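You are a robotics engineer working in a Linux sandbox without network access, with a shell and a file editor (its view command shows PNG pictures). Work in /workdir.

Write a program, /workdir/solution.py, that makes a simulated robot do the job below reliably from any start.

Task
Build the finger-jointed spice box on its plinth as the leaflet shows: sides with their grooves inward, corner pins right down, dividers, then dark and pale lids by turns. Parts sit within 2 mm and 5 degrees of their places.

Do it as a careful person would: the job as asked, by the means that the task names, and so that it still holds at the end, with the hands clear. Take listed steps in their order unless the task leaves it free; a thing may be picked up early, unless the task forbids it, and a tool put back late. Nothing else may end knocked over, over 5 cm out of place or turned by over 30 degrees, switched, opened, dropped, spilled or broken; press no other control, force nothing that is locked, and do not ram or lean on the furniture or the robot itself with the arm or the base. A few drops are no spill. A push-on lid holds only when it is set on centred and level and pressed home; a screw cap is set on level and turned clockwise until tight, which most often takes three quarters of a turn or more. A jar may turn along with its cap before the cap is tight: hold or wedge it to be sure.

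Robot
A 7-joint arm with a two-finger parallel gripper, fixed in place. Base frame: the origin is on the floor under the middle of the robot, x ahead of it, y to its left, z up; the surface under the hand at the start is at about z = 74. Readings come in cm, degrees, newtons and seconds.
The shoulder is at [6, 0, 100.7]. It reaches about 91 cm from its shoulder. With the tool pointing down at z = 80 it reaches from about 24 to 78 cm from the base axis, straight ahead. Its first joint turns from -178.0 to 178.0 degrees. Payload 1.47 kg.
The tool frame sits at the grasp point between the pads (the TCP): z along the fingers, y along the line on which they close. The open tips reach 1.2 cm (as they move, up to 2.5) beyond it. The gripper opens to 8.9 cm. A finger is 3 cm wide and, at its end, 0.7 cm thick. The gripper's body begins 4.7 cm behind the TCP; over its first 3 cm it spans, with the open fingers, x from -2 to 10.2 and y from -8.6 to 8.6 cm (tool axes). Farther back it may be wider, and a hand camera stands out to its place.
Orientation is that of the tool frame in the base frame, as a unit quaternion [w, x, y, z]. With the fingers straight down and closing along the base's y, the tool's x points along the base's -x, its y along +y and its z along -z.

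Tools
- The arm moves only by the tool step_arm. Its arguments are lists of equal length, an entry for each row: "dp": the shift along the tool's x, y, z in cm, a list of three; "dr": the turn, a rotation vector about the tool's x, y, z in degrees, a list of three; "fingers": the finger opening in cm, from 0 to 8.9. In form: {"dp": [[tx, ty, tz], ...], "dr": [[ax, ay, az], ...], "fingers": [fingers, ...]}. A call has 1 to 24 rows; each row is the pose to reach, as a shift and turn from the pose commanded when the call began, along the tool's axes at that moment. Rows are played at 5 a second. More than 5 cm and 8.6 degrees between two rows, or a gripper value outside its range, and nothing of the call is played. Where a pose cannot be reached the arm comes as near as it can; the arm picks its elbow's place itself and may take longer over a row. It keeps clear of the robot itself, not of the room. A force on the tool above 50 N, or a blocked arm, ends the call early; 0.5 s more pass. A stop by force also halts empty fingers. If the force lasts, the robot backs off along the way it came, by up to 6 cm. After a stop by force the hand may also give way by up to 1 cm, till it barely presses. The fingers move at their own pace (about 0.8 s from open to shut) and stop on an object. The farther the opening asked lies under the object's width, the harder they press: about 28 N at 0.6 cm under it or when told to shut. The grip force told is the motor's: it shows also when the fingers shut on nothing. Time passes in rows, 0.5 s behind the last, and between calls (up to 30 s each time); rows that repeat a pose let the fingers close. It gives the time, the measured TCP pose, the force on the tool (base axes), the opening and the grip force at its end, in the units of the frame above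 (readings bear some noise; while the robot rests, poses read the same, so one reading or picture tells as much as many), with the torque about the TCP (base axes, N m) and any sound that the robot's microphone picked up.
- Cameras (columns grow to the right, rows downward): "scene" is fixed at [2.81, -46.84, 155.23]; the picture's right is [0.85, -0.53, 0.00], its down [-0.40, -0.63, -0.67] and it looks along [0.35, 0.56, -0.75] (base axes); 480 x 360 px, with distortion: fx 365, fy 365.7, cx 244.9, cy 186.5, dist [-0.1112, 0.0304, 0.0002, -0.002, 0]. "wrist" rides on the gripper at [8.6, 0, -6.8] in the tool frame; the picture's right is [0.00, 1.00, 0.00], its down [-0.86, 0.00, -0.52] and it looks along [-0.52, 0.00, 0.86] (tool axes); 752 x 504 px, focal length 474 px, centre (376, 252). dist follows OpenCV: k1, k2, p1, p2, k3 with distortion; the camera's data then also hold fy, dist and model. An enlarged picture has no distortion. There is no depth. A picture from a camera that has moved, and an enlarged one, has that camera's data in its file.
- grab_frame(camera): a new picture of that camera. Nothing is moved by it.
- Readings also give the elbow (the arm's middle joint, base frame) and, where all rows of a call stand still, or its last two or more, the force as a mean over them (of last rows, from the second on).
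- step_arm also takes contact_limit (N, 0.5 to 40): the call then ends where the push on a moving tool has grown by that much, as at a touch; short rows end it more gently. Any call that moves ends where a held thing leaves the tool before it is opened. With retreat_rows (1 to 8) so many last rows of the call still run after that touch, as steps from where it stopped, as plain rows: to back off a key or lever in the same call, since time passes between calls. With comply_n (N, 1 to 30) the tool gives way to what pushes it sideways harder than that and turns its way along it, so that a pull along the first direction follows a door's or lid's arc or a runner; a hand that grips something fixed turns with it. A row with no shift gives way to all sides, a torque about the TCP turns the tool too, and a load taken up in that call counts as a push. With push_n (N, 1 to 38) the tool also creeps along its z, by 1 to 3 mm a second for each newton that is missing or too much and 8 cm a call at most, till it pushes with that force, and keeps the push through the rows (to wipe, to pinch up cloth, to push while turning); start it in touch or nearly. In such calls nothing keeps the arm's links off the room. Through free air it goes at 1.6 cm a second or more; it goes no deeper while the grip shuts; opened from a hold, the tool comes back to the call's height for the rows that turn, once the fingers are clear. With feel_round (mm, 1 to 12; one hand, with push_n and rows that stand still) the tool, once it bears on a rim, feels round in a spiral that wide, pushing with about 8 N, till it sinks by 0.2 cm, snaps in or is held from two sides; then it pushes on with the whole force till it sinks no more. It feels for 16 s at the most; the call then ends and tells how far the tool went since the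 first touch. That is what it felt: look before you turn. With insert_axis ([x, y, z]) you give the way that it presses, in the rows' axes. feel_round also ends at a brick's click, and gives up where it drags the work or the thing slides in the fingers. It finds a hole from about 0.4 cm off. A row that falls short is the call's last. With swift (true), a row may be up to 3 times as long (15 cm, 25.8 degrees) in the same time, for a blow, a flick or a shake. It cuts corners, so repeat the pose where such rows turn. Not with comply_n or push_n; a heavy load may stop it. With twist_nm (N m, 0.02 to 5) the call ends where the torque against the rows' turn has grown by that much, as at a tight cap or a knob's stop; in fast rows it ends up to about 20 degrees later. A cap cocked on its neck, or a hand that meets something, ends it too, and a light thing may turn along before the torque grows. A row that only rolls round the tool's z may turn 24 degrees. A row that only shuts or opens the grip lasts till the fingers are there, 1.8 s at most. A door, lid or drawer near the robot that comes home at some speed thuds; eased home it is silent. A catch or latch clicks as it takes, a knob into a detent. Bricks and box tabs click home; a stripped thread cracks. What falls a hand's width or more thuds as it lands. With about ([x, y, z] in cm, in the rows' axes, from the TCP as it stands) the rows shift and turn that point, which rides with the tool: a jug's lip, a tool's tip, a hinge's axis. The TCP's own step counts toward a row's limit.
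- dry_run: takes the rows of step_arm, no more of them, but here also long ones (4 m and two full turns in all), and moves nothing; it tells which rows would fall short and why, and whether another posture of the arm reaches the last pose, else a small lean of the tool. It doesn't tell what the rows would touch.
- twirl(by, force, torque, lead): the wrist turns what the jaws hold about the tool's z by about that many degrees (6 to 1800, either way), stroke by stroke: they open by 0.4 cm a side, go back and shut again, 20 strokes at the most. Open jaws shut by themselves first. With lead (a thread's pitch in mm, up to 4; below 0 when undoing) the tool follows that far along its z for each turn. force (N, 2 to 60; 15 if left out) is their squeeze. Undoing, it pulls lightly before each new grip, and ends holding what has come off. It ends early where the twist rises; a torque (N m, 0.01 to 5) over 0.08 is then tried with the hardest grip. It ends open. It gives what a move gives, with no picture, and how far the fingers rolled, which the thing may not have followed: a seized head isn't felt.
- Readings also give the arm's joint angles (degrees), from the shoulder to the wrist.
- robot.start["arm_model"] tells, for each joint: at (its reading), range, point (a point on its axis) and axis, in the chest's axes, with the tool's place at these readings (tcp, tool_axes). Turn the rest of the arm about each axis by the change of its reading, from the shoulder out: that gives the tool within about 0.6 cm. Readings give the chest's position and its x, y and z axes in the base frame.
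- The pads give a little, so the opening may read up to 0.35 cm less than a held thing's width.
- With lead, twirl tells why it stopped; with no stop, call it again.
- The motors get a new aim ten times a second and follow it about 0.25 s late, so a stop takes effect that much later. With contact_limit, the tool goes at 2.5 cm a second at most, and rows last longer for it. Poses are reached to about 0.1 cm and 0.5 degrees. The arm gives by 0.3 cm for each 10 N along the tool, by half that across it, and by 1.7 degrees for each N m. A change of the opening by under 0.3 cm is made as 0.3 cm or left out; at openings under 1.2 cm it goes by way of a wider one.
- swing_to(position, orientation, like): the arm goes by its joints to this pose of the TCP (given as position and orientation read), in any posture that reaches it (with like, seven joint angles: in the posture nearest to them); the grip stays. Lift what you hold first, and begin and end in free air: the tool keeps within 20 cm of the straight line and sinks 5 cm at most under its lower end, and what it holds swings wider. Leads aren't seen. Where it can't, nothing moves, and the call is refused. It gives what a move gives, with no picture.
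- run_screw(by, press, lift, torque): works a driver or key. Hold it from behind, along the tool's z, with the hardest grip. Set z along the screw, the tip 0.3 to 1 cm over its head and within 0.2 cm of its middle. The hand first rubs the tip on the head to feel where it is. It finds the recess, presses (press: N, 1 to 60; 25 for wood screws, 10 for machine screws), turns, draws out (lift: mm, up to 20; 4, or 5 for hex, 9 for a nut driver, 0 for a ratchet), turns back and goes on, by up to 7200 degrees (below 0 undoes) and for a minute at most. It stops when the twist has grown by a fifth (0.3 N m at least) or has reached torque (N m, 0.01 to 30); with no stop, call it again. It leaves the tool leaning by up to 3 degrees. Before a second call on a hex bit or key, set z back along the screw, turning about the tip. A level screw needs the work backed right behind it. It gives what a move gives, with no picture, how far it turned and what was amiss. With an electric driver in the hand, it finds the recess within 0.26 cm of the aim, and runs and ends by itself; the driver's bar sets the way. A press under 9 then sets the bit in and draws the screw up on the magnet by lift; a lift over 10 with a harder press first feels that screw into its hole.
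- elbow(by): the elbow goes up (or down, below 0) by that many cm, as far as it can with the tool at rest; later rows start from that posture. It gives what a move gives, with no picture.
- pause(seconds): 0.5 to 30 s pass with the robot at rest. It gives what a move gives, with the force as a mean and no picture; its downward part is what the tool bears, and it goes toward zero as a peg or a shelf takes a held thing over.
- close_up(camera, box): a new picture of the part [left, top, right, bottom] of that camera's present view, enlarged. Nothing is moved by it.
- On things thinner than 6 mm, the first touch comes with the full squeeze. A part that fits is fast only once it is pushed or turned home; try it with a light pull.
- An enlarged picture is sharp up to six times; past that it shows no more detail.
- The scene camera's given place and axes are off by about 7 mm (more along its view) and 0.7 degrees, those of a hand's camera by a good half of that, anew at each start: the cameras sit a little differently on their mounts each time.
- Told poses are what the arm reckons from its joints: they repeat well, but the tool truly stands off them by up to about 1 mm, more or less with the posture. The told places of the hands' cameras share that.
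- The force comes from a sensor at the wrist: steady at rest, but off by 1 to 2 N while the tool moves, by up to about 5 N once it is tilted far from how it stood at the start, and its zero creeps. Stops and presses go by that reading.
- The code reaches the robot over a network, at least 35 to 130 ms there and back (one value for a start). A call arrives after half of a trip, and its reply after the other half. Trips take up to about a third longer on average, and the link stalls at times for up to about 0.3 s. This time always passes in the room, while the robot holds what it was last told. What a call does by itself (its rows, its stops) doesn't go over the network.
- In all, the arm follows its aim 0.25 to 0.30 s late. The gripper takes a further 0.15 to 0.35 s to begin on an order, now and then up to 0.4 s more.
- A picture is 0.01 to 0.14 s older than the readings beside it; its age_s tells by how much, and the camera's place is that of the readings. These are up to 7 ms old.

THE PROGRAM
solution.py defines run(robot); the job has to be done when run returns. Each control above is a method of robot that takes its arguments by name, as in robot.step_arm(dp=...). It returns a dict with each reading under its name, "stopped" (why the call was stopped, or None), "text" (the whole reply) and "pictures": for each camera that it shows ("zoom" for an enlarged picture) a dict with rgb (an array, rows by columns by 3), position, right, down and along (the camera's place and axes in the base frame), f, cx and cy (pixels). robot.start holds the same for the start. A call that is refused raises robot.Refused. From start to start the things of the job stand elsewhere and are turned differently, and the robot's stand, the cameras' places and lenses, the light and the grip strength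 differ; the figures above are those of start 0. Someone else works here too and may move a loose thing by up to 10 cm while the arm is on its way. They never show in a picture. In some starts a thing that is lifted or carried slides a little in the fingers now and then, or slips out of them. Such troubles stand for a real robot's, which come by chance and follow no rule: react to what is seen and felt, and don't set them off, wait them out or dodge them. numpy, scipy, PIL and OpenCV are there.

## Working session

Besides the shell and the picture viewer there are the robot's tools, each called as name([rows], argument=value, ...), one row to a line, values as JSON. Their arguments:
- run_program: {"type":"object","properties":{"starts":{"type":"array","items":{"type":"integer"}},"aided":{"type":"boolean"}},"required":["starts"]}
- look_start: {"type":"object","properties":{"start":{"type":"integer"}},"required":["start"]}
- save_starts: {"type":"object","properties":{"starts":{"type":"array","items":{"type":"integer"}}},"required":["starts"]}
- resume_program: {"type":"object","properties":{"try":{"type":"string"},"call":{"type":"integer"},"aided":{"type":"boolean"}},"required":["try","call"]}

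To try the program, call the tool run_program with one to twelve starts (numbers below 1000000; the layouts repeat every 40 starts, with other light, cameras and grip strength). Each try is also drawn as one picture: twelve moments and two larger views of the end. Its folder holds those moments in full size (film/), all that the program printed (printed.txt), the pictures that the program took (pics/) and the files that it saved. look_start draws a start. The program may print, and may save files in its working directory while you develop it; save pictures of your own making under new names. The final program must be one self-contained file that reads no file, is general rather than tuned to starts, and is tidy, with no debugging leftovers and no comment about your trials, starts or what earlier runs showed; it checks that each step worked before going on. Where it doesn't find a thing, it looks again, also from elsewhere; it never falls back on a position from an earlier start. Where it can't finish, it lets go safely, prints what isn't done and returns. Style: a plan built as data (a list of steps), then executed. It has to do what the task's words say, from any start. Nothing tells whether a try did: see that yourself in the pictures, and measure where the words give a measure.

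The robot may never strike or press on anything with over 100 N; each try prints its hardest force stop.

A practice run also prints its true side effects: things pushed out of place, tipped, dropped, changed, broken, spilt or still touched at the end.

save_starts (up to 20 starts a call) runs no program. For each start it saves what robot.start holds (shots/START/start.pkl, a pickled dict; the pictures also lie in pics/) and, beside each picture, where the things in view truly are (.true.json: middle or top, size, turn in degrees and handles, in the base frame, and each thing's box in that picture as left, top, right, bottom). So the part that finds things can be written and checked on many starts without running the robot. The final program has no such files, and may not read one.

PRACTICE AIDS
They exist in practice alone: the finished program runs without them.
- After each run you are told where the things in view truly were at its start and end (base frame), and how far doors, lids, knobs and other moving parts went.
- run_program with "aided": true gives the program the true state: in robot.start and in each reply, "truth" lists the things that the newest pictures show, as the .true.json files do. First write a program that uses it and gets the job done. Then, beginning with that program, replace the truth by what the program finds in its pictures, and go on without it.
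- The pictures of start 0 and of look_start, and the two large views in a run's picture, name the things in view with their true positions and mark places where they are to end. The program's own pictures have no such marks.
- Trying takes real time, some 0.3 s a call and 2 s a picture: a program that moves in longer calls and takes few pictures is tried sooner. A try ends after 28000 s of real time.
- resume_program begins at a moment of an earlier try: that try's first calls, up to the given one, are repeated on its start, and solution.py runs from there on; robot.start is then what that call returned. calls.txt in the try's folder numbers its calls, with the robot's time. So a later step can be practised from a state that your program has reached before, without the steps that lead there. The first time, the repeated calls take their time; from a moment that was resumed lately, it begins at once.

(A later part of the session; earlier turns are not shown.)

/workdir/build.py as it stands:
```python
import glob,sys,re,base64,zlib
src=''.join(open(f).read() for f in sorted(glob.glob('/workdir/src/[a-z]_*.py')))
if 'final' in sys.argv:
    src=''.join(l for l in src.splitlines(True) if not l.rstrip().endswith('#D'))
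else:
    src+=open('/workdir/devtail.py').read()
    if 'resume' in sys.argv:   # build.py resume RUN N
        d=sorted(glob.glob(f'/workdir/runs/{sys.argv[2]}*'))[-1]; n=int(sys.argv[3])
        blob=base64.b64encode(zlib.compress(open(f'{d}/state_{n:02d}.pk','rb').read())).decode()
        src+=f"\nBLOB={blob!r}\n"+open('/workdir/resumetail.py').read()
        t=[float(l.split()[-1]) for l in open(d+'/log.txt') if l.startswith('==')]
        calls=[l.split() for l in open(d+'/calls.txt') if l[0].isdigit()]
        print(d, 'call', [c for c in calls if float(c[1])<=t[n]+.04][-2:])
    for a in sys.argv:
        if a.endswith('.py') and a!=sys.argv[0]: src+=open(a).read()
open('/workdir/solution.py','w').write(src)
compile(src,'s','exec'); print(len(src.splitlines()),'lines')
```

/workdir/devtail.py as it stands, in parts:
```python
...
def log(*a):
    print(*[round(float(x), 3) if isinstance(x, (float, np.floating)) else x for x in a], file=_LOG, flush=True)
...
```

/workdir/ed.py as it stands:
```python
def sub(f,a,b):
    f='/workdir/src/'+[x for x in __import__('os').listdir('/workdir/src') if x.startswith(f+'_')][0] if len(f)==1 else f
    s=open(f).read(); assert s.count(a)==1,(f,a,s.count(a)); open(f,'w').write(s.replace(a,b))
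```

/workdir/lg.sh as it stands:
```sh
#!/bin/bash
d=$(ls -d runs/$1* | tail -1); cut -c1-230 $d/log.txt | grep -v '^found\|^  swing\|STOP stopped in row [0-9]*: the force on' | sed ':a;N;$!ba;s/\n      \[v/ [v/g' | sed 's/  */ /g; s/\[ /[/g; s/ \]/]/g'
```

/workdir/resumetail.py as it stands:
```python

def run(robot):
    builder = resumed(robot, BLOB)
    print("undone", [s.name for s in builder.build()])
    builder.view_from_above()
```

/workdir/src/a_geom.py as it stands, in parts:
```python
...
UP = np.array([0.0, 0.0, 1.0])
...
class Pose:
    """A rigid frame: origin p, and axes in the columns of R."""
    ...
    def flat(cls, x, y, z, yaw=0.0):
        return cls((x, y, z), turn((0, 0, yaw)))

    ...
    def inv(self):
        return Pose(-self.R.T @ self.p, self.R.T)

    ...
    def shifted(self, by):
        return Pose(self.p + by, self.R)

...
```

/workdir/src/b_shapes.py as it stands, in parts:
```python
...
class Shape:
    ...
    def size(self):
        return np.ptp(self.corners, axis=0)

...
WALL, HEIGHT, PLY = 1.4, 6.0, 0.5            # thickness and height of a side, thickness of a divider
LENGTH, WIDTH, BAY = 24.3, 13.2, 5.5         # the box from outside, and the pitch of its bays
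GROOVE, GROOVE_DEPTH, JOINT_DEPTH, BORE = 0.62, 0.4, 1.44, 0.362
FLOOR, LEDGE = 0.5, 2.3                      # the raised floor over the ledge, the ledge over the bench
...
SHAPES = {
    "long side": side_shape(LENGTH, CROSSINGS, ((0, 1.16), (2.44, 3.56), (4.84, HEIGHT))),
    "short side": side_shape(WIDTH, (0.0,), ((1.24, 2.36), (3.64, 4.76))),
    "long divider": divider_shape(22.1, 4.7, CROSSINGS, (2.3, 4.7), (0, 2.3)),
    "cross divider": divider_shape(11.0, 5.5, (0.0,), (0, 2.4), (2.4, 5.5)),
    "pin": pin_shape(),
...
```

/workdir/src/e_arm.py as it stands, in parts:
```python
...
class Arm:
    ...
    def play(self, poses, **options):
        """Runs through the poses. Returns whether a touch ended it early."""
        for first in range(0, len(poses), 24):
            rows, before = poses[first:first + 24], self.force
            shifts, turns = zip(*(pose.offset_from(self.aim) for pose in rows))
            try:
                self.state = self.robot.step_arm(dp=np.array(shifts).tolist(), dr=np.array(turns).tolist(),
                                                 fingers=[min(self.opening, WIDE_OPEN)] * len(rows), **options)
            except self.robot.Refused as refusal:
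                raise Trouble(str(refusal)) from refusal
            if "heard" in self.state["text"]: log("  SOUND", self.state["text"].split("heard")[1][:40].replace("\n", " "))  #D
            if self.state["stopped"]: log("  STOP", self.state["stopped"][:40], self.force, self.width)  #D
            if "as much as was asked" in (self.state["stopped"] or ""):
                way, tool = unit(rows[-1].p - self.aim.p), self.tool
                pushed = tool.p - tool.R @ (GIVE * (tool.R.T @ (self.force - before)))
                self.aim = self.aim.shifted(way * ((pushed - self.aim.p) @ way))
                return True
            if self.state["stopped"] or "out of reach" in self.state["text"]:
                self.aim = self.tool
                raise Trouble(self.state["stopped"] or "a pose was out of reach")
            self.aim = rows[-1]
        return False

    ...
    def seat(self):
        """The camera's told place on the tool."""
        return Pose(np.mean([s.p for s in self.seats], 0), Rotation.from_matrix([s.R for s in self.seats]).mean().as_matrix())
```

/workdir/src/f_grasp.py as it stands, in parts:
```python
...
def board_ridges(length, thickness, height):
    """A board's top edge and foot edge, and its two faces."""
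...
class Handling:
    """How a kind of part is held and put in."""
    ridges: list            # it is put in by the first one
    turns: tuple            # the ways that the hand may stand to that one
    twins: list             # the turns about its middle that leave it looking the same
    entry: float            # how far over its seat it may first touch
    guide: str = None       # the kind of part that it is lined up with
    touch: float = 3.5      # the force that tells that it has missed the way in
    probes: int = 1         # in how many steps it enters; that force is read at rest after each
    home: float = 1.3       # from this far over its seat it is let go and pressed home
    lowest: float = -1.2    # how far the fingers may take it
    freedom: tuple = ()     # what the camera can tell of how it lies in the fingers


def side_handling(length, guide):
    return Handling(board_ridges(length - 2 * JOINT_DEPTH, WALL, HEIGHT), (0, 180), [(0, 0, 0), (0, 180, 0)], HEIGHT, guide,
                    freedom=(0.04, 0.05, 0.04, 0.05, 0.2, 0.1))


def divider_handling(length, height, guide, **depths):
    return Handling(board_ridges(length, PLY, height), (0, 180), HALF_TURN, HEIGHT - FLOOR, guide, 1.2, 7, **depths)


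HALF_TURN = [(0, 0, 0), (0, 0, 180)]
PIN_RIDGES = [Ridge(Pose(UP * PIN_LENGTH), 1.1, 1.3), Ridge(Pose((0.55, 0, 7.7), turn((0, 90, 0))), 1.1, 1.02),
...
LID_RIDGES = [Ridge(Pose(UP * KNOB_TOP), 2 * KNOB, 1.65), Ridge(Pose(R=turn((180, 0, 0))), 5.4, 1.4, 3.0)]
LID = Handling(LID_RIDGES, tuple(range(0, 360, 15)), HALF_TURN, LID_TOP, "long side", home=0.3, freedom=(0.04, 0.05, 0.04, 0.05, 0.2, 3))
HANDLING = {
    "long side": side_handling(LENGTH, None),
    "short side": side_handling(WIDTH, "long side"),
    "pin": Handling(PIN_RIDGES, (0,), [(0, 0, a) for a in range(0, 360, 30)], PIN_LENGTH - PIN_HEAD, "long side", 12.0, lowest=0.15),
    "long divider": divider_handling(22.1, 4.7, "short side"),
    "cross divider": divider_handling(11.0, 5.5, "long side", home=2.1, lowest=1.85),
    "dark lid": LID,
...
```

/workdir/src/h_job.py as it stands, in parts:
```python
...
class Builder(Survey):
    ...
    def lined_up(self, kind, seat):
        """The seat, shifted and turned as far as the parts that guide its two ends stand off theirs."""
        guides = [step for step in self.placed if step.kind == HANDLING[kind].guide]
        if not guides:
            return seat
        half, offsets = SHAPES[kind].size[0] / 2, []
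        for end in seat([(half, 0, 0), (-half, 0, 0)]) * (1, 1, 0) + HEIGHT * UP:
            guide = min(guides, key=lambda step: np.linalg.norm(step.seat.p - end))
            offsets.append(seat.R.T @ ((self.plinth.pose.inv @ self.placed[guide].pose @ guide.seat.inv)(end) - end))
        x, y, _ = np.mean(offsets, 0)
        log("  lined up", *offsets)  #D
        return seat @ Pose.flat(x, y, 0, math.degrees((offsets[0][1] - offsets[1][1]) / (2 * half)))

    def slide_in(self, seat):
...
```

```bash
cd /workdir; python3 - <<'E'
from ed import sub
sub('a','''        return Pose(-self.R.T @ self.p, self.R.T)
''','''        back = np.linalg.inv(self.R)
        return Pose(-back @ self.p, back)
''')
E
./lg.sh 023_start55 | sed -n 1,170p
```

```text
calibrated [41.73 10.19 76.11] [0. 0. 90.1] [0.15 0.36 -0.23] [0. -0.1 -0.2] 0.984 [v001] [v002] [v003]
== far long side 70.1
 (state 0)
choice 0.6 True [40.44 43.03 74.19] [0. 0. 95.5] grasp [-0. -0. 6.22] [180. -0. 0.] 1.4 goal [0. -5.9 0.] [0. 0. 0.]
 sight 1.0 [-0.02 0.01 0.01] [0.08 0.04 -0.02] [v004]
 sight 0.99 [0.03 0.01 0.03] [0.13 -0.06 -0.03] [v005]
 gripped 1.4 23.4 [0. -0.5 0.3] [v006]
 hold 0.97 0.7 [0.01 -0.01 0.05] [-0. 0.03 -0.07]
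 box [-0.04 0.02] -0.022 [v007]
 hold 0.96 0.85 [0. 0. 0.01] [-0. 0.01 0.01]
 box [-0.04 0.03] -0.041 [v008]
 hold 0.96 0.85 [-0.01 0. -0.] [-0. 0.02 0.02]
 box [-0.09 0.01] -0.094 [v009]
 ledge True 0.052 [-0.1 -0.4 0.2] aim-tool [-0.03 -0.04 -0.04]
 slid False [0.2 -0.2 0.] [-0.05 -0.04 0.07]
 inspect [-0.13 0.]1.0 [v010]
== near long side 120.9
 (state 1)
choice 0.8 True [46.13 43.57 74.18] [0. 0. 95.5] grasp [-0. -0. 6.22] [180. -0. 0.] 1.4 goal [0. 5.9 0.] [-0. -0. 180.]
 sight 1.0 [-0.01 0.01 0.02] [0.08 0.05 -0.05] [v011]
 sight 0.99 [0.03 0.01 0.04] [0.07 -0.11 0.01] [v012]
 gripped 1.4 23.9 [-0.2 -0.6 -0.1] [v013]
 hold 0.75 0.64 [0.01 0. 0.02] [0. 0.02 0.09]
 box [-0.01 -0.02] 0.03 [v014]
 hold 0.82 0.56 [0. -0. 0.02] [0. 0.04 -0.02]
 box [0.03 -0.03] 0.03 [v015]
 hold 0.93 0.82 [-0.02 -0. -0.01] [-0. 0.04 -0.03]
 box [0.06 -0.04] 0.018 [v016]
 ledge True 0.052 [-0.1 -0.4 1.] aim-tool [-0.04 -0. -0.05]
 slid False [-0.2 -0.3 -0.5] [0.02 0. 0.06]
 inspect [-0.1 0.]1.0 [-0.03 0.02]0.9 [v017]
== left short side 173.9
 (state 2)
choice 3.7 True [34.76 42.5 74.22] [-0. -0. 95.4] grasp [0. 0. 6.22] [0. 180. 0.] 1.4 goal [11.45 0. 0.] [0. -0. 90.]
 sight 0.98 [0.05 -0.01 -0.03] [0.06 -0.02 0.05] [v018]
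 sight 0.98 [-0.04 0.01 0.07] [0.07 0.13 -0.02] [v019]
 gripped 1.4 24.4 [-0.2 -0.7 0.9] [v020]
 lined up [-0.01 0.02 0.] [0. 0.1 0.]
 hold 0.85 0.71 [0.01 0.02 0.01] [-0.01 -0.04 0.08]
 box [-0. 0.01] -0.026 [v021]
 hold 0.89 0.7 [0. 0. 0.01] [-0. -0.02 0.02]
 box [-0.02 0.03] -0.028 [v022]
 hold 0.64 0.98 [-0.01 -0.01 -0.41] [0.01 0.01 -0.04]
 box [-0.01 0.01] 0.022 [v023]
 ledge True 0.054 [-0.6 -0.3 0.7] aim-tool [-0.02 -0.08 -0.03]
 slid False [-0.3 -0.2 0.2] [0.05 0.07 0.06]
 inspect [-0.12 -0.03]1.0 [-0.05 0.02]0.9 [0.07 -0.03]1.0 [v024]
== right short side 219.9
 (state 3)
choice 0.2 True [29.09 41.95 74.2] [-0. 0. 95.5] grasp [-0. -0. 6.22] [180. -0. 0.] 1.4 goal [-11.45 0. 0.] [0. -0. -90.]
 sight 0.98 [-0.02 -0. 0.03] [0.07 0.16 -0.01] [v025]
 sight 0.98 [0.01 0. 0.03] [0.1 -0.05 -0.06] [v026]
 gripped 1.4 24.1 [-0.1 -0.3 0.3] [v027]
 lined up [0.01 -0.12 0.] [-0.04 -0.05 0.]
 hold 0.95 0.85 [-0. -0.02 0.01] [0.01 0.06 0.08]
 box [0.05 0.04] -0.037 [v028]
 hold 0.96 0.88 [-0. -0. 0.01] [0. 0.06 0.01]
 box [0.03 0.06] -0.043 [v029]
 hold 0.97 0.92 [-0. -0. 0.01] [0. 0.01 0.01]
 box [0.04 0.03] -0.041 [v030]
 ledge True 0.096 [-0.5 -0.3 0.9] aim-tool [0.01 -0. -0.04]
 slid False [0. -0.5 0.5] [-0.04 -0.01 0.1]
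 inspect [-0.12 -0.03]1.0 [-0.05 0.03]1.0 [0.05 -0.02]1.0 [-0.09 -0.]1.0 [v031]
== corner pin 1 267.3
 (state 4)
choice 0.1 True [28.76 -31.6 74.41] [0. 0. 120.] grasp [-0. 0. 9.82] [0. 180. 0.] 1.1 goal [11.45 5.9 -0.9] [-0. 0. 120.]
 sight 0.71 [0.05 -0.02 -0.01] [0.11 -0.02 -0.04] [v032]
 sight 0.87 [0.04 -0.04 -0.01] [-0.04 -0.03 0.03] [v033]
 gripped 1.08 23.8 [-0.2 -0.2 0.5] [v034]
 lined up [0.03 0.03 0.] [0.03 0.03 0.]
 box [0. 0.] 0.004 [v035]
 lowered (0, 0, 0) 0.148 [-0.3 -0.3 -0.3] [0.04, -0.04, -0.02] aim-tool [-0. 0.03 0.]
 pressed 2.5 True -0.01 0.035 [-0.3 -0.5 1.4]
 inspect [-0.12 -0.04]1.0 [-0.04 0.03]1.0 [0.04 -0.03]1.0 [-0.1 0.]1.0 [v036]
== corner pin 2 320.3
 (state 5)
choice 0.1 True [33.47 -32.44 74.4] [0. 0. 120.] grasp [-0. 0. 9.82] [0. 180. 0.] 1.1 goal [11.45 -5.9 -0.9] [-0. 0. 120.]
 sight 0.73 [0.08 -0.07 -0.03] [0.06 -0.04 -0.03] [v037]
 sight 0.86 [0.04 0. -0.01] [0.07 -0.06 -0.01] [v038]
 gripped 1.08 23.9 [0. -0.5 0.2] [v039]
 lined up [0.03 0.13 0.] [0.03 0.13 0.]
 box [0.02 0.03] -0.032 [v040]
 lowered (0, 0, 0) 5.643 [-0.1 0.1 0.5] [0.04, -0.01, -0.02] aim-tool [-0.09 -0.09 -0.03]
 box [-0.04 0.04] 0.103 [v041]
 lowered (0, 0.09, 0) 5.573 [-0.1 -0.2 0.] [0.05, 0.0, -0.02] aim-tool [-0.27 -0.14 -0.01]
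 box [0. 0.05] 0.105 [v042]
 lowered (0, -0.09, 0) 5.443 [-0.2 -0.4 0.9] [0.02, -0.07, -0.01] aim-tool [-0.61 -0.32 -0.04]
 box [0.1 0.04] -0.037 [v043]
 lowered (0.15, 0, 0) 6.683 [-0.3 0.1 0.2] [-0.01, -0.02, -0.01] aim-tool [-0.68 -0.38 -0.06]
 box [-0.01 0.03] 0.078 [v044]
 lowered (-0.15, 0, 0) 0.323 [-0.3 -0.5 2.5] [0.01, 0.09, 0.0] aim-tool [-0.7 -0.33 -0.17]
 pressed 2.5 True 0.263 0.275 [0. -0.1 0.6]
 pressed 6.0 False -0.8 -0.835 [-0.3 0. 0.1]
TROUBLE the pin is not right down
== corner pin 2 411.0
 (state 6)
 examine pin [42.99 21.53 73.81] [v045]
 identify [(0.36, -0.02), (0.52, -0.07), (0.44, -0.12), (0.48, 0.01), (0.31, -0.16)]
 examine pin [47.59 21.65 77.46] [v046]
 identify [(0.43, -0.11), (0.39, -0.12), (0.51, -2.15), (0.6, -0.12), (0.36, -0.16)]
 examine pin [47.59 21.65 77.46] [v047]
 identify [(0.65, -0.11), (0.53, -0.11), (0.49, -0.06), (0.53, -0.11), (0.26, -0.17)]
 examine pin [43.77 22.01 73.81] [v048]
 identify [(0.6, -0.03), (0.51, -0.02), (0.5, -0.03), (0.43, -0.18), (0.35, -0.13)]
 examine pin [47.59 21.65 77.46] [v049]
 identify [(0.62, -0.08), (0.6, -0.03), (0.56, -0.03), (0.61, -0.02), (0.39, -0.15)]
 examine pin [33.99 24.41 73.81] [v050]
 identify [(0.73, -0.03), (0.51, 0.03), (0.46, 0.04), (0.54, 0.04), (0.3, -0.13)]
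 level 0.729 0.834 4.573
choice 0.2 True [35.32 21.96 76.18] [0. 0. -140.7] grasp [-0. 0. 9.82] [0. 180. 0.] 1.1 goal [11.45 -5.9 -0.9] [0. -0. 90.]
 sight 0.83 [-0.03 -0.02 0.] [0.01 0.01 0.] [v051]
 sight 0.79 [0. 0.01 -0.02] [0.01 0.01 -0.01] [v052]
 gripped 1.08 23.7 [-0.7 -0.3 -0.6] [v053]
 lined up [-0.04 0.12 0.] [-0.04 0.12 0.]
 box [0.07 -0.03] -0.108 [v054]
 lowered (0, 0, 0) 6.923 [-0.7 0.1 -0.4] [0.02, -0.13, -0.03] aim-tool [-0.07 -0.08 -0.01]
 box [-0.01 -0.02] -0.051 [v055]
 lowered (0, 0.09, 0) 0.853 [-0.4 -1.1 9.7] [-0.04, -0.07, 0.0] aim-tool [-0.29 -0.06 -0.7]
 pressed 2.5 False -0.8 -0.765 [-0.8 -0.2 -0.1]
TROUBLE the pin is not right down
== corner pin 2 677.3
 (state 7)
 examine pin [42.57 21.19 73.81] [v056]
 identify [(0.62, -0.03), (0.4, 0.11), (1.0, -0.03), (0.73, 0.0), (0.5, -0.11)]
 level 1.0 1.0 1.439
choice 100.2 True [39.68 21.17 77.44] [-126.6 -1.5 -126.6] grasp [-0. 0. 9.82] [0. 180. 0.] 1.1 goal [11.45 -5.9 -0.9] [-0. -0. 150.]
TROUBLE the pin cannot be taken as it lies
== corner pin 2 729.1
 (state 8)
choice 100.2 True [39.68 21.17 77.44] [-126.6 -1.5 -126.6] grasp [-0. 0. 9.82] [0. 180. 0.] 1.1 goal [11.45 -5.9 -0.9] [-0. -0. 150.]
TROUBLE the pin cannot be taken as it lies
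== corner pin 2 745.9
 (state 9)
choice 100.2 True [39.68 21.17 77.44] [-126.6 -1.5 -126.6] grasp [-0. 0. 9.82] [0. 180. 0.] 1.1 goal [11.45 -5.9 -0.9] [-0. -0. 150.]
TROUBLE the pin cannot be taken as it lies
== corner pin 2 762.8
 (state 10)
choice 100.2 True [39.68 21.17 77.44] [-126.6 -1.5 -126.6] grasp [-0. 0. 9.82] [0. 180. 0.] 1.1 goal [11.45 -5.9 -0.9] [-0. -0. 150.]
TROUBLE the pin cannot be taken as it lies
== corner pin 2 778.1
 (state 11)
choice 100.2 True [39.68 21.17 77.44] [-126.6 -1.5 -126.6] grasp [-0. 0. 9.82] [0. 180. 0.] 1.1 goal [11.45 -5.9 -0.9] [-0. -0. 150.]
TROUBLE the pin cannot be taken as it lies
== corner pin 2 791.5
 (state 12)
choice 100.2 True [39.68 21.17 77.44] [-126.6 -1.5 -126.6] grasp [-0. 0. 9.82] [0. 180. 0.] 1.1 goal [11.45 -5.9 -0.9] [-0. -0. 150.]
TROUBLE the pin cannot be taken as it lies
== corner pin 2 806.7
 (state 13)
choice 100.2 True [39.68 21.17 77.44] [-126.6 -1.5 -126.6] grasp [-0. 0. 9.82] [0. 180. 0.] 1.1 goal [11.45 -5.9 -0.9] [-0. -0. 150.]
TROUBLE the pin cannot be taken as it lies
== corner pin 2 820.3
 (state 14)
choice 100.2 True [39.68 21.17 77.44] [-126.6 -1.5 -126.6] grasp [-0. 0. 9.82] [0. 180. 0.] 1.1 goal [11.45 -5.9 -0.9] [-0. -0. 150.]
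TROUBLE the pin cannot be taken as it lies
== corner pin 2 836.1
 (state 15)
choice 100.2 True [39.68 21.17 77.44] [-126.6 -1.5 -126.6] grasp [-0. 0. 9.82] [0. 180. 0.] 1.1 goal [11.45 -5.9 -0.9] [-0. -0. 150.]
TROUBLE the pin cannot be taken as it lies
== corner pin 2 852.3
 (state 16)
choice 100.2 True [39.68 21.17 77.44] [-126.6 -1.5 -126.6] grasp [-0. 0. 9.82] [0. 180. 0.] 1.1 goal [11.45 -5.9 -0.9] [-0. -0. 150.]
TROUBLE the pin cannot be taken as it lies
```

```bash
cd /workdir; ./lg.sh 023_start49 | sed -n 1,75p; grep -c . runs/023*/log.txt; grep -h "DROPPED" runs/023*/log.txt
```

```text
calibrated [51.78 20.27 76.23] [-0. 0. 90.] [0.4 -0.29 0.45] [0.1 -0.1 0.3] 0.974 [v001] [v002] [v003]
== far long side 68.2
 (state 0)
choice 1.8 True [51.63 50.99 74.34] [-0. -0. 89.4] grasp [-0.21 0. 6.45] [179.3 -0. 15.7] 1.4 goal [0. -5.9 0.] [0. 0. 0.]
 sight 1.0 [0.05 -0.02 -0.01] [-0.05 0.09 -0.05] [v004]
 sight 1.0 [-0. -0.01 0.01] [-0.03 -0.08 -0.06] [v005]
 gripped 1.41 27.9 [0. 0.4 0.2] [v006]
 hold 0.91 0.63 [0.04 -0.01 0.06] [0. -0.1 -0.01]
 box [-0. 0.02] -0.07 [v007]
 hold 0.91 0.81 [-0. -0. 0.] [0. 0.07 -0.]
 box [-0.04 0.01] -0.07 [v008]
 hold 0.94 0.81 [0.01 0. 0.02] [-0. -0.07 0.]
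 box [-0. 0.02] -0.042 [v009]
 ledge True 0.065 [0.1 0.4 -0.1] aim-tool [-0.05 0. -0.03]
 slid False [-0.3 0.1 -0.6] [0.02 -0.05 0.09]
 inspect [-0.1 -0.07]1.0 [v010]
== near long side 117.4
 (state 1)
choice 3.7 True [57.35 50.92 74.33] [0. 0. 89.4] grasp [-0.42 0. 6.58] [177.3 -0. 31.3] 1.4 goal [0. 5.9 0.] [0. -0. 180.]
 sight 1.0 [-0.01 -0. 0.02] [0.04 0.17 -0.02] [v011]
 sight 0.99 [-0.01 -0.01 -0.02] [0.02 0.15 -0.06] [v012]
 gripped 1.41 28.2 [-0.2 0.6 -0.1] [v013]
 hold 0.87 0.67 [-0.01 -0.02 -0.03] [-0. 0.08 0.07]
 box [-0. -0.03] -0.007 [v014]
 hold 0.88 0.67 [-0.02 -0. -0.03] [-0. 0.08 0.08]
 box [0.03 -0.05] -0.035 [v015]
 hold 0.91 0.62 [-0.01 0. 0.03] [0. -0.03 0.06]
 box [-0. -0.02] -0.006 [v016]
 ledge True -0.044 [-0.4 -0.2 -0.3] aim-tool [-0.03 -0.01 -0.03]
 slid False [-0.6 0.1 -0.5] [-0.03 0.01 -0.]
 inspect [-0.11 -0.06]1.0 [-0.02 0.07]1.0 [v017]
== left short side 168.5
 (state 2)
choice 4.3 True [45.92 51.07 74.32] [-0. -0. 89.5] grasp [0. 0. 6.22] [0. 180. 0.] 1.4 goal [11.45 0. -0.] [0. 0. 90.]
 sight 0.96 [0.01 -0.02 -0.01] [0.1 -0.01 -0.18] [v018]
 sight 0.98 [-0.04 0.01 0.08] [0.1 0.07 0.07] [v019]
 gripped 1.41 27.5 [-0.2 0.4 0.] [v020]
 lined up [0.02 0.01 0.] [-0.06 0.11 0.]
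 hold 0.75 0.64 [0.01 -0. -0.02] [0.01 -0.16 -0.06]
 box [-0.01 -0.03] -0.005 [v021]
 hold 0.79 0.6 [0. -0. 0.] [0. -0.04 -0.04]
 box [-0. -0.03] 0.029 [v022]
 hold 0.87 0.65 [-0. -0. 0.] [0.01 -0.02 -0.04]
 box [0.01 -0.03] 0.042 [v023]
 ledge True 0.045 [-0.2 0.3 0.] aim-tool [-0.03 -0.04 -0.02]
 slid False [-0.6 0.7 -0.2] [0.03 0.03 0.08]
 inspect [-0.55 -0.1]1.0 [-0.02 0.07]1.0 [0.05 -0.03]1.0 [v024]
TROUBLE a side stands off its place
== far long side 217.7
 (state 3)
 examine long side [57.63 18.29 73.93] [v025]
 identify [(0.44, 0.12), (0.46, 0.2), (0.38, 0.17), (0.41, 0.16), (0.95, 0.25)]
 level 0.95 0.95 0.217
choice 0.7 True [57.77 19.73 76.22] [-0. -0. 89.9] grasp [-0. -0. 6.22] [180. -0. 0.] 1.4 goal [0. -5.9 0.] [0. 0. 0.]
 sight 0.99 [0.06 -0.01 0.04] [0.06 -0.04 -0.03] [v026]
 sight 0.99 [0.03 -0. 0.04] [0.09 -0.15 -0.04] [v027]
 gripped 1.41 27.6 [-0.4 0.1 0.] [v028]
 hold 0.89 0.79 [0.01 -0.01 -0.01] [0. 0.05 0.05]
 box [0.01 0.] -0.011 [v029]
 inspect [-0.02 0.1]1.0 [0.03 -0.]1.0 [-0.07 -0.03]1.0 [v030]
== right short side 288.4
 (state 4)
choice 0.2 True [40.24 51.12 74.36] [-0. -0. 89.3] grasp [-0. -0. 6.22] [180. -0. 0.] 1.4 goal [-11.45 0. 0.] [0. -0. -90.]
 sight 0.95 [0.06 -0.01 0.03] [0.07 0.05 -0.02] [v031]
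 sight 0.97 [-0.01 0. 0.02] [0.08 0.07 0.01] [v032]
 gripped 1.41 27.7 [-0.2 0.2 -0.3] [v033]
 lined up [-0. -0.07 0.] [-0.13 -0.02 0.]
 hold 0.9 0.87 [-0. -0.02 -0.01] [0.01 0.05 0.04]
 box [0.01 -0.05] -0.07 [v034]
 hold 0.93 0.75 [0. -0. -0.] [0. 0.04 0.02]
 box [0.02 -0.07] -0.071 [v035]
 hold 0.93 0.6 [0.01 -0. 0.02] [0. 0.01 0.]
 box [0.04 -0.06] -0.039 [v036]
 ledge True 0.082 [-0.2 0.2 0.1] aim-tool [-0.03 0.03 -0.02]
 slid False [-0.3 0.1 -0.2] [0.06 -0.02 0.11]
runs/023_start48/log.txt:942
runs/023_start49/log.txt:317
runs/023_start50/log.txt:1061
runs/023_start51/log.txt:921
runs/023_start52/log.txt:870
runs/023_start53/log.txt:294
runs/023_start54/log.txt:294
runs/023_start55/log.txt:284
```

```bash
cd /workdir; ls runs | tr '\n' ' '; echo; grep -H "DROPPED" runs/*/log.txt | cut -c1-200; grep -c "hold .* \[.* -0\.[2-9]" runs/0{19,23}*/log.txt; grep -h "lowered" runs/023_start5[0-4]/log.txt | grep -v "lowered (0, 0, 0) [01]\." | head -5; for s in 48 49 50 51 52 53 54; do echo $s; ./lg.sh 023_start$s | awk '/== cross divider 2/{exit} /==|lowered|TROUBLE/' | grep -A4 "== long div\|== cross\|TROUBLE" | cut -c1-110; done
```

```text
002_start1 004_start3 005_start0 006_start1 007_start1 008_start11 008_start15 008_start16 008_start2 008_start23 008_start30 009_start0 010_start0 011_start0 012_start1 013_start1 014_start1 015_start0 015_start1 015_start2 015_start3 016_start4 016_start5 016_start6 016_start7 017_start1 017_start5 017_start6 017_start7 018_start5 018_start7 019_start44 019_start45 019_start46 019_start47 020_start4 021_start44 022_start47 023_start48 023_start49 023_start50 023_start51 023_start52 023_start53 023_start54 023_start55 
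runs/015_start0/log.txt:DROPPED pale lid [48.55 -5.81 90.63] in box frame [-26.16  -6.75  14.51]
runs/015_start2/log.txt:DROPPED long side [ 6.29 72.26 91.23] in box frame [31.41 -3.76 15.12]
runs/015_start2/log.txt:DROPPED cross divider [34.83 33.67 92.15] in box frame [-16.07   3.25  16.04]
runs/015_start3/log.txt:DROPPED long divider [54.21 47.36 90.  ] in box frame [ 31.99 -12.33  13.82]
runs/016_start4/log.txt:DROPPED short side [31.25 49.64 89.89] in box frame [29.28 15.62 13.74]
runs/017_start1/log.txt:DROPPED cross divider [33.57  1.38 91.09] in box frame [-18.94  13.24  14.96]
runs/017_start1/log.txt:DROPPED pin [36.69 -9.56 95.15] in box frame [-29.88  10.11  19.02]
runs/017_start1/log.txt:DROPPED long divider [52.47 44.71 90.55] in box frame [24.4  -5.64 14.42]
runs/017_start1/log.txt:DROPPED short side [32.5  50.02 91.58] in box frame [29.7  14.33 15.45]
runs/017_start1/log.txt:DROPPED dark lid [ 48.67 -17.84  89.55] in box frame [-38.16  -1.87  13.42]
runs/017_start6/log.txt:DROPPED cross divider [38.29 -5.42 91.18] in box frame [-15.68   3.49  15.  ]
runs/017_start6/log.txt:DROPPED pin [ 27.04 -27.11  95.16] in box frame [-37.36  14.74  18.98]
runs/017_start6/log.txt:DROPPED long divider [50.48 39.11 90.37] in box frame [28.85 -8.72 14.19]
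runs/017_start6/log.txt:DROPPED long side [41.06 38.77 91.65] in box frame [28.51  0.7  15.47]
runs/017_start6/log.txt:DROPPED pale lid [44.62 -6.32 89.66] in box frame [-16.58  -2.84  13.48]
runs/019_start44/log.txt:0
runs/019_start45/log.txt:1
runs/019_start46/log.txt:1
runs/019_start47/log.txt:1
runs/023_start48/log.txt:1
runs/023_start49/log.txt:0
runs/023_start50/log.txt:0
runs/023_start51/log.txt:0
runs/023_start52/log.txt:0
runs/023_start53/log.txt:0
runs/023_start54/log.txt:0
runs/023_start55/log.txt:1
  lowered (0, 0, 0) -0.036 [-0.4  0.1 -0.3] [-0.01, -0.06, -0.01] aim-tool [-0.02 -0.02  0.  ]
  lowered (0, 0, 0) 5.503 [-0.5 -0.3  1.4] [0.04, -0.08, 0.01] aim-tool [-0.03 -0.07 -0.01]
  lowered (0, 0.09, 0) 5.503 [-0.3  0.1  0.6] [-0.03, -0.04, 0.0] aim-tool [ 0.   -0.01 -0.02]
  lowered (0, -0.09, 0) 5.513 [-0.2  0.1  0.8] [-0.03, -0.02, 0.01] aim-tool [-0.01 -0.03 -0.02]
  lowered (0.15, 0, 0) 5.473 [-0.3  0.1  0.8] [0.03, -0.08, 0.01] aim-tool [-0.01 -0.05 -0.01]
48
== long divider 473.2
 lowered (0, 0, 0) 5.3 [-0.6 1.4 1.9] [-0.35, -0.05, -0.02] aim-tool [-0.01 0.01 -0.17]
 lowered (0, 0.09, 0) 5.26 [-0.5 1.1 1.7] [-0.32, -0.03, -0.03] aim-tool [-0.03 0. -0.13]
 lowered (0, -0.09, 0) 0.07 [-0.8 0.6 0.7] [0.08, -0.05, 0.03] aim-tool [-0.05 0.01 -0.04]
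== cross divider 1 548.6
 lowered (0, 0, 0) 1.9 [-0.3 0.3 -0.5] [-0.04, -0.06, 0.0] aim-tool [0.01 -0.01 -0.05]
49
TROUBLE a side stands off its place
== far long side 217.7
== right short side 288.4
== corner pin 1 334.2
 lowered (0, 0, 0) 0.108 [-0.3 0.1 -0.5] [-0.02, -0.02, 0.01] aim-tool [0. 0.01 0.04]
--
== long divider 538.4
 lowered (0, 0, 0) 0.047 [-0.4 0.5 -0.1] [-0.05, -0.07, -0.06] aim-tool [0.02 0.01 -0.01]
== cross divider 1 595.0
 lowered (0, 0, 0) 1.887 [-0.3 0.1 -0.4] [-0.01, -0.05, 0.01] aim-tool [0.03 -0.02 -0.04]
50
== long divider 444.8
 lowered (0, 0, 0) -0.036 [-0.4 0.1 -0.3] [-0.01, -0.06, -0.01] aim-tool [-0.02 -0.02 0.]
== cross divider 1 498.6
 lowered (0, 0, 0) 1.898 [0. 0.3 0.1] [-0.04, -0.03, 0.0] aim-tool [0.01 -0.01 -0.05]
51
== long divider 470.9
 lowered (0, 0, 0) 0.023 [0.1 -0.2 0.] [0.08, -0.01, -0.01] aim-tool [-0.03 0.03 -0.]
== cross divider 1 526.5
 lowered (0, 0, 0) 1.943 [0.1 0.1 0.2] [0.02, 0.01, -0.01] aim-tool [0.01 0.03 -0.09]
52
== long divider 464.1
 lowered (0, 0, 0) 0.007 [-0.5 0.3 1.1] [-0.07, -0.15, 0.02] aim-tool [-0.06 -0. -0.02]
== cross divider 1 520.3
 lowered (0, 0, 0) 1.893 [0. -0.1 0.2] [0.01, 0.0, 0.01] aim-tool [0. -0.01 -0.04]
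53
== long divider 475.4
 lowered (0, 0, 0) 0.018 [3.5 -0.3 1.3] [0.01, 0.33, 0.23] aim-tool [-0.02 -0.06 -0.01]
== cross divider 1 533.3
 lowered (0, 0, 0) 1.864 [0.2 0.8 1.2] [-0.11, 0.03, 0.01] aim-tool [0.02 0.01 -0.01]
54
== long divider 477.8
 lowered (0, 0, 0) 0.1 [-0.1 -0.6 0.8] [0.09, -0.02, -0.01] aim-tool [-0.06 0.01 -0.02]
== cross divider 1 535.9
 lowered (0, 0, 0) 2.36 [-0.6 0. 0.2] [0.01, -0.1, 0.0] aim-tool [-0.03 0. 0.]
 lowered (0, 0.09, 0) 1.86 [-0.5 0.1 0.1] [-0.02, -0.1, 0.01] aim-tool [-0. -0.03 -0.01]
```

```bash
cd /workdir; grep -H "has been moved\|met something\|missed" runs/01[5-9]*/log.txt runs/02*/log.txt | cut -c1-150 | sort | uniq -c | head -20; python3 - <<'E'
from ed import sub
sub('e','''                self.aim = self.aim.shifted(way * ((pushed - self.aim.p) @ way))
                return True
''','''                on_line = self.aim.p + way * ((pushed - self.aim.p) @ way)
                self.aim = Pose(on_line if math.dist(on_line, pushed) < 0.1 else pushed, self.aim.R)      # it may have given way
                return True
''')
sub('f','''    guide: str = None       # the kind of part that it is lined up with
''','''    guides: tuple = ()      # the kinds of part that its two ends are lined up with
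''')
sub('f','''def side_handling(length, guide):
    return Handling(board_ridges(length - 2 * JOINT_DEPTH, WALL, HEIGHT), (0, 180), [(0, 0, 0), (0, 180, 0)], HEIGHT, guide,''','''def side_handling(length, guides):
    return Handling(board_ridges(length - 2 * JOINT_DEPTH, WALL, HEIGHT), (0, 180), [(0, 0, 0), (0, 180, 0)], HEIGHT, guides,''')
sub('f','''def divider_handling(length, height, guide, **depths):
    return Handling(board_ridges(length, PLY, height), (0, 180), HALF_TURN, HEIGHT - FLOOR, guide, 1.2, 7, **depths)


''','''def divider_handling(length, height, guides, **depths):
    return Handling(board_ridges(length, PLY, height), (0, 180), HALF_TURN, HEIGHT - FLOOR, guides, 1.2, 7, **depths)


LONG, SHORT = ("long side",), ("short side",)
''')
sub('f','''LID_TOP, "long side", home''','''LID_TOP, 2 * LONG, home''')
sub('f','''side_handling(LENGTH, None)''','''side_handling(LENGTH, ())''')
sub('f','''side_handling(WIDTH, "long side")''','''side_handling(WIDTH, 2 * LONG)''')
sub('f','''PIN_HEAD, "long side", 12.0''','''PIN_HEAD, LONG + SHORT, 12.0''')
sub('f','''(22.1, 4.7, "short side")''','''(22.1, 4.7, 2 * SHORT)''')
sub('f','''(11.0, 5.5, "long side", home''','''(11.0, 5.5, 2 * LONG, home''')
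sub('h','''        guides = [step for step in self.placed if step.kind == HANDLING[kind].guide]
        if not guides:
            return seat
        half, offsets = SHAPES[kind].size[0] / 2, []
        for end in seat([(half, 0, 0), (-half, 0, 0)]) * (1, 1, 0) + HEIGHT * UP:
            guide = min(guides, key=lambda step: np.linalg.norm(step.seat.p - end))
            offsets.append(seat.R.T @ ((self.plinth.pose.inv @ self.placed[guide].pose @ guide.seat.inv)(end) - end))
        x, y, _ = np.mean(offsets, 0)
        log("  lined up", *offsets)  #D
        return seat @ Pose.flat(x, y, 0, math.degrees((offsets[0][1] - offsets[1][1]) / (2 * half)))
''','''        length, offsets = SHAPES[kind].size[0], np.zeros((2, 3))
        ends = seat(np.outer((0.5, -0.5), (length, 0, 0))) * (1, 1, 0) + HEIGHT * UP
        for offset, end, name in zip(offsets, ends, HANDLING[kind].guides):
            guide = min((step for step in self.placed if step.kind == name), key=lambda step: math.dist(step.seat.p, end))
            offset += seat.R.T @ ((self.plinth.pose.inv @ self.placed[guide].pose @ guide.seat.inv)(end) - end)
        x, y, _ = offsets.mean(0)
        log("  lined up", *offsets)  #D
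        return seat @ Pose.flat(x, y, 0, math.degrees((offsets[0, 1] - offsets[1, 1]) / length) * (kind != "pin"))
''')
E
python3 build.py
```

```text
      1 runs/015_start0/log.txt:TROUBLE the cross divider has been moved
      5 runs/017_start1/log.txt:TROUBLE the fingers met something at the pin
1660 lines
```

run_program(starts=[56,57,58,59])

```text
start 56: the program ran to its end; ended at 472 s after 281 calls; force stops 0; side effects: none; picture: runs/024_start56/film.png
truly, at the start (base frame, cm): long finger-jointed side middle [53.5, 52.0, 77.4], turned 98.0 degrees; short finger-jointed side middle [42.2, 50.4, 77.4], turned 98.0 degrees; long finger-jointed side middle [59.2, 52.8, 77.4], turned 98.0 degrees; short finger-jointed side middle [47.9, 51.2, 77.4], turned 98.0 degrees; long divider middle [64.6, 53.5, 76.7], turned -82.0 degrees; cross divider middle [39.0, -4.3, 77.1], turned -94.0 degrees; cross divider middle [43.8, -4.6, 77.1], turned -94.0 degrees; cross divider middle [48.6, -4.9, 77.1], turned -94.0 degrees; brass corner pin middle [46.7, -17.8, 78.8], turned -90.0 degrees; brass corner pin middle [51.5, -17.8, 78.8], turned -90.0 degrees; brass corner pin middle [46.7, -22.6, 78.8], turned -90.0 degrees; brass corner pin middle [51.5, -22.6, 78.8], turned -90.0 degrees; walnut bay lid middle [70.2, -5.3, 75.6], turned -96.0 degrees; pine bay lid middle [55.3, -7.2, 75.6], turned -90.0 degrees; walnut bay lid middle [62.8, -20.7, 75.6], turned 70.0 degrees; pine bay lid middle [83.8, -22.6, 75.6], turned -107.0 degrees
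truly, at the end (base frame, cm): long finger-jointed side middle [62.7, 20.3, 79.3], turned 90.0 degrees; short finger-jointed side middle [56.9, 8.8, 79.3], turned 0.0 degrees; long finger-jointed side middle [50.9, 20.3, 79.3], turned -90.0 degrees; short finger-jointed side middle [56.8, 31.8, 79.3], turned 180.0 degrees; long divider middle [64.6, 53.5, 76.7], turned -82.0 degrees; cross divider middle [39.0, -4.3, 77.1], turned -94.0 degrees; cross divider middle [43.8, -4.6, 77.1], turned -94.0 degrees; cross divider middle [48.6, -4.9, 77.1], turned -94.0 degrees; brass corner pin middle [51.0, 8.8, 79.7], turned -58.0 degrees; brass corner pin middle [62.8, 8.8, 79.7], turned -59.0 degrees; brass corner pin middle [50.9, 31.7, 79.6], turned -27.0 degrees; brass corner pin middle [62.7, 31.8, 79.6], turned -27.0 degrees; walnut bay lid middle [70.2, -5.3, 75.6], turned -96.0 degrees; pine bay lid middle [55.3, -7.2, 75.6], turned -90.0 degrees; walnut bay lid middle [62.8, -20.7, 75.6], turned 70.0 degrees; pine bay lid middle [83.8, -22.6, 75.6], turned -107.0 degrees
long divider: the long divider cannot be taken as it lies
long divider: the long divider cannot be taken as it lies
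long divider: the long divider cannot be taken as it lies
long divider: the long divider cannot be taken as it lies
long divider: the long divider cannot be taken as it lies
long divider: the long divider cannot be taken as it lies
long divider: the long divider cannot be taken as it lies
long divider: the long divider cannot be taken as it lies
long divider: the long divider cannot be taken as it lies
long divider: the long divider cannot be taken as it lies
long divider: the long divider cannot be taken as it lies
long divider: the long divider cannot be taken as it lies
not done: long divider, cross divider 1, cross divider 2, cross divider 3, dark lid on bay 1, pale lid on bay 2, dark lid on bay 3, pale lid on bay 4

start 57: the program ran to its end; ended at 1402 s after 745 calls; force stops 0; side effects: none; picture: runs/024_start57/film.png
truly, at the start (base frame, cm): long finger-jointed side middle [5.7, 63.2, 77.4], turned 137.0 degrees; short finger-jointed side middle [-2.1, 54.9, 77.4], turned 137.0 degrees; long finger-jointed side middle [9.6, 67.4, 77.4], turned 137.0 degrees; short finger-jointed side middle [1.8, 59.0, 77.4], turned 137.0 degrees; long divider middle [13.4, 71.4, 76.7], turned -43.0 degrees; cross divider middle [37.6, 16.7, 77.1], turned -35.0 degrees; cross divider middle [40.3, 20.7, 77.1], turned -35.0 degrees; cross divider middle [43.1, 24.6, 77.1], turned -35.0 degrees; brass corner pin middle [45.8, 9.1, 78.8], turned -53.0 degrees; brass corner pin middle [49.6, 12.0, 78.8], turned -53.0 degrees; brass corner pin middle [48.7, 5.2, 78.8], turned -53.0 degrees; brass corner pin middle [52.5, 8.1, 78.8], turned -53.0 degrees; walnut bay lid middle [51.1, 42.7, 75.6], turned -55.0 degrees; pine bay lid middle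 [49.5, 29.7, 75.6], turned -41.0 degrees; walnut bay lid middle [59.8, 16.9, 75.6], turned 139.0 degrees; pine bay lid middle [70.1, 28.9, 75.6], turned 54.0 degrees
truly, at the end (base frame, cm): long finger-jointed side middle [33.6, 48.1, 79.3], turned 135.0 degrees; short finger-jointed side middle [37.6, 35.7, 79.3], turned 45.0 degrees; long finger-jointed side middle [25.2, 39.7, 79.3], turned -45.0 degrees; short finger-jointed side middle [21.3, 52.0, 79.3], turned -135.0 degrees; cross divider middle [29.4, 43.9, 79.6], turned 45.0 degrees; cross divider middle [33.3, 40.1, 79.5], turned 45.0 degrees; brass corner pin middle [33.3, 31.6, 79.7], turned -11.0 degrees; brass corner pin middle [41.7, 40.0, 79.6], turned -34.0 degrees; brass corner pin middle [17.1, 47.8, 79.7], turned 18.0 degrees; brass corner pin middle [25.4, 56.2, 79.6], turned 19.0 degrees; walnut bay lid middle [31.3, 42.0, 83.3], turned -135.0 degrees; pine bay lid middle [27.4, 45.9, 83.3], turned 45.0 degrees; walnut bay lid middle [23.5, 49.7, 83.3], turned -135.0 degrees; pine bay lid middle [35.2, 38.1, 83.2], turned 45.0 degrees; walnut plinth middle [29.4, 43.9, 75.8], turned -45.0 degrees; small slotted board middle [40.3, 20.6, 74.9], turned -35.0 degrees
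near long side: stopped in row 6: the held thing left the tool; the commanded pose is now the measured one
near long side: the long side has been moved
near long side: the long side has been moved
near long side: the long side has been moved
near long side: the long side has been moved
the box is built

start 58: the program ran to its end; ended at 1087 s after 612 calls; force stops 0; side effects: none; picture: runs/024_start58/film.png
truly, at the start (base frame, cm): long finger-jointed side middle [44.2, 47.4, 77.4], turned 83.0 degrees; short finger-jointed side middle [32.9, 48.8, 77.4], turned 83.0 degrees; long finger-jointed side middle [49.9, 46.7, 77.4], turned 83.0 degrees; short finger-jointed side middle [38.5, 48.1, 77.4], turned 83.0 degrees; long divider middle [55.3, 46.0, 76.7], turned -97.0 degrees; cross divider middle [30.4, -8.9, 77.1], turned -101.0 degrees; cross divider middle [35.1, -9.8, 77.1], turned -101.0 degrees; cross divider middle [39.8, -10.7, 77.1], turned -101.0 degrees; brass corner pin middle [37.9, -23.5, 78.8], turned -67.0 degrees; brass corner pin middle [42.3, -21.6, 78.8], turned -67.0 degrees; brass corner pin middle [39.8, -27.9, 78.8], turned -67.0 degrees; brass corner pin middle [44.2, -26.0, 78.8], turned -67.0 degrees; walnut bay lid middle [68.3, -8.0, 75.6], turned -29.0 degrees; pine bay lid middle [53.7, -10.2, 75.6], turned -105.0 degrees; walnut bay lid middle [51.0, -23.2, 75.6], turned -90.0 degrees; pine bay lid middle [63.8, -23.4, 75.6], turned 112.0 degrees
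truly, at the end (base frame, cm): long finger-jointed side middle [52.8, 15.3, 79.3], turned 90.0 degrees; short finger-jointed side middle [46.8, 26.8, 79.3], turned -180.0 degrees; long finger-jointed side middle [40.9, 15.3, 79.3], turned -90.0 degrees; short finger-jointed side middle [46.8, 3.8, 79.3], turned 0.0 degrees; cross divider middle [46.7, 15.3, 79.6], turned 0.0 degrees; cross divider middle [46.8, 20.8, 79.5], turned 0.0 degrees; cross divider middle [46.8, 9.9, 79.6], turned 0.0 degrees; brass corner pin middle [41.0, 3.9, 79.7], turned -34.0 degrees; brass corner pin middle [40.9, 26.8, 79.6], turned -5.0 degrees; brass corner pin middle [52.8, 3.9, 79.7], turned -34.0 degrees; brass corner pin middle [52.7, 26.8, 79.7], turned -5.0 degrees; walnut bay lid middle [46.8, 23.6, 83.3], turned 0.0 degrees; pine bay lid middle [46.9, 7.1, 83.3], turned 0.0 degrees; walnut bay lid middle [46.8, 12.6, 83.3], turned 0.0 degrees; pine bay lid middle [46.8, 18.1, 83.3], turned -179.0 degrees; walnut plinth middle [46.8, 15.3, 75.8], turned -90.0 degrees
right short side: a side stands off its place
the box is built

start 59: the program ran to its end; ended at 975 s after 564 calls; force stops 0; side effects: none; picture: runs/024_start59/film.png
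truly, at the start (base frame, cm): long finger-jointed side middle [43.2, 37.6, 77.4], turned 82.0 degrees; short finger-jointed side middle [31.9, 39.2, 77.4], turned 82.0 degrees; long finger-jointed side middle [48.8, 36.9, 77.4], turned 82.0 degrees; short finger-jointed side middle [37.5, 38.4, 77.4], turned 82.0 degrees; long divider middle [54.3, 36.1, 76.7], turned -98.0 degrees; cross divider middle [32.3, -18.1, 77.1], turned -94.0 degrees; cross divider middle [37.1, -18.4, 77.1], turned -94.0 degrees; cross divider middle [41.9, -18.7, 77.1], turned -94.0 degrees; brass corner pin middle [34.9, -30.2, 78.8], turned -96.0 degrees; brass corner pin middle [39.7, -30.7, 78.8], turned -96.0 degrees; brass corner pin middle [34.4, -34.9, 78.8], turned -96.0 degrees; brass corner pin middle [39.2, -35.5, 78.8], turned -96.0 degrees; walnut bay lid middle [63.6, -20.5, 75.6], turned -63.0 degrees; pine bay lid middle [51.2, -18.8, 75.6], turned -94.0 degrees; walnut bay lid middle [51.0, -32.5, 75.6], turned -88.0 degrees; pine bay lid middle [73.5, -34.0, 75.6], turned 77.0 degrees
truly, at the end (base frame, cm): long finger-jointed side middle [52.8, 5.2, 79.3], turned 90.0 degrees; short finger-jointed side middle [46.8, -6.2, 79.3], turned 0.0 degrees; long finger-jointed side middle [40.9, 5.2, 79.3], turned -90.0 degrees; short finger-jointed side middle [46.8, 16.7, 79.3], turned 180.0 degrees; cross divider middle [46.8, 5.2, 79.5], turned 0.0 degrees; cross divider middle [46.9, 10.7, 79.5], turned 0.0 degrees; cross divider middle [46.7, -0.3, 79.5], turned 0.0 degrees; brass corner pin middle [52.8, -6.2, 79.7], turned -34.0 degrees; brass corner pin middle [52.8, 16.7, 79.7], turned -34.0 degrees; brass corner pin middle [40.9, 16.7, 79.7], turned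 -4.0 degrees; brass corner pin middle [40.9, -6.2, 79.7], turned -34.0 degrees; walnut bay lid middle [46.8, 13.5, 83.3], turned 0.0 degrees; pine bay lid middle [46.8, 8.0, 83.3], turned 0.0 degrees; walnut bay lid middle [46.8, 2.5, 83.3], turned 0.0 degrees; pine bay lid middle [46.8, -3.0, 83.3], turned 180.0 degrees; walnut plinth middle [46.8, 5.3, 75.8], turned -90.0 degrees
the box is built
```

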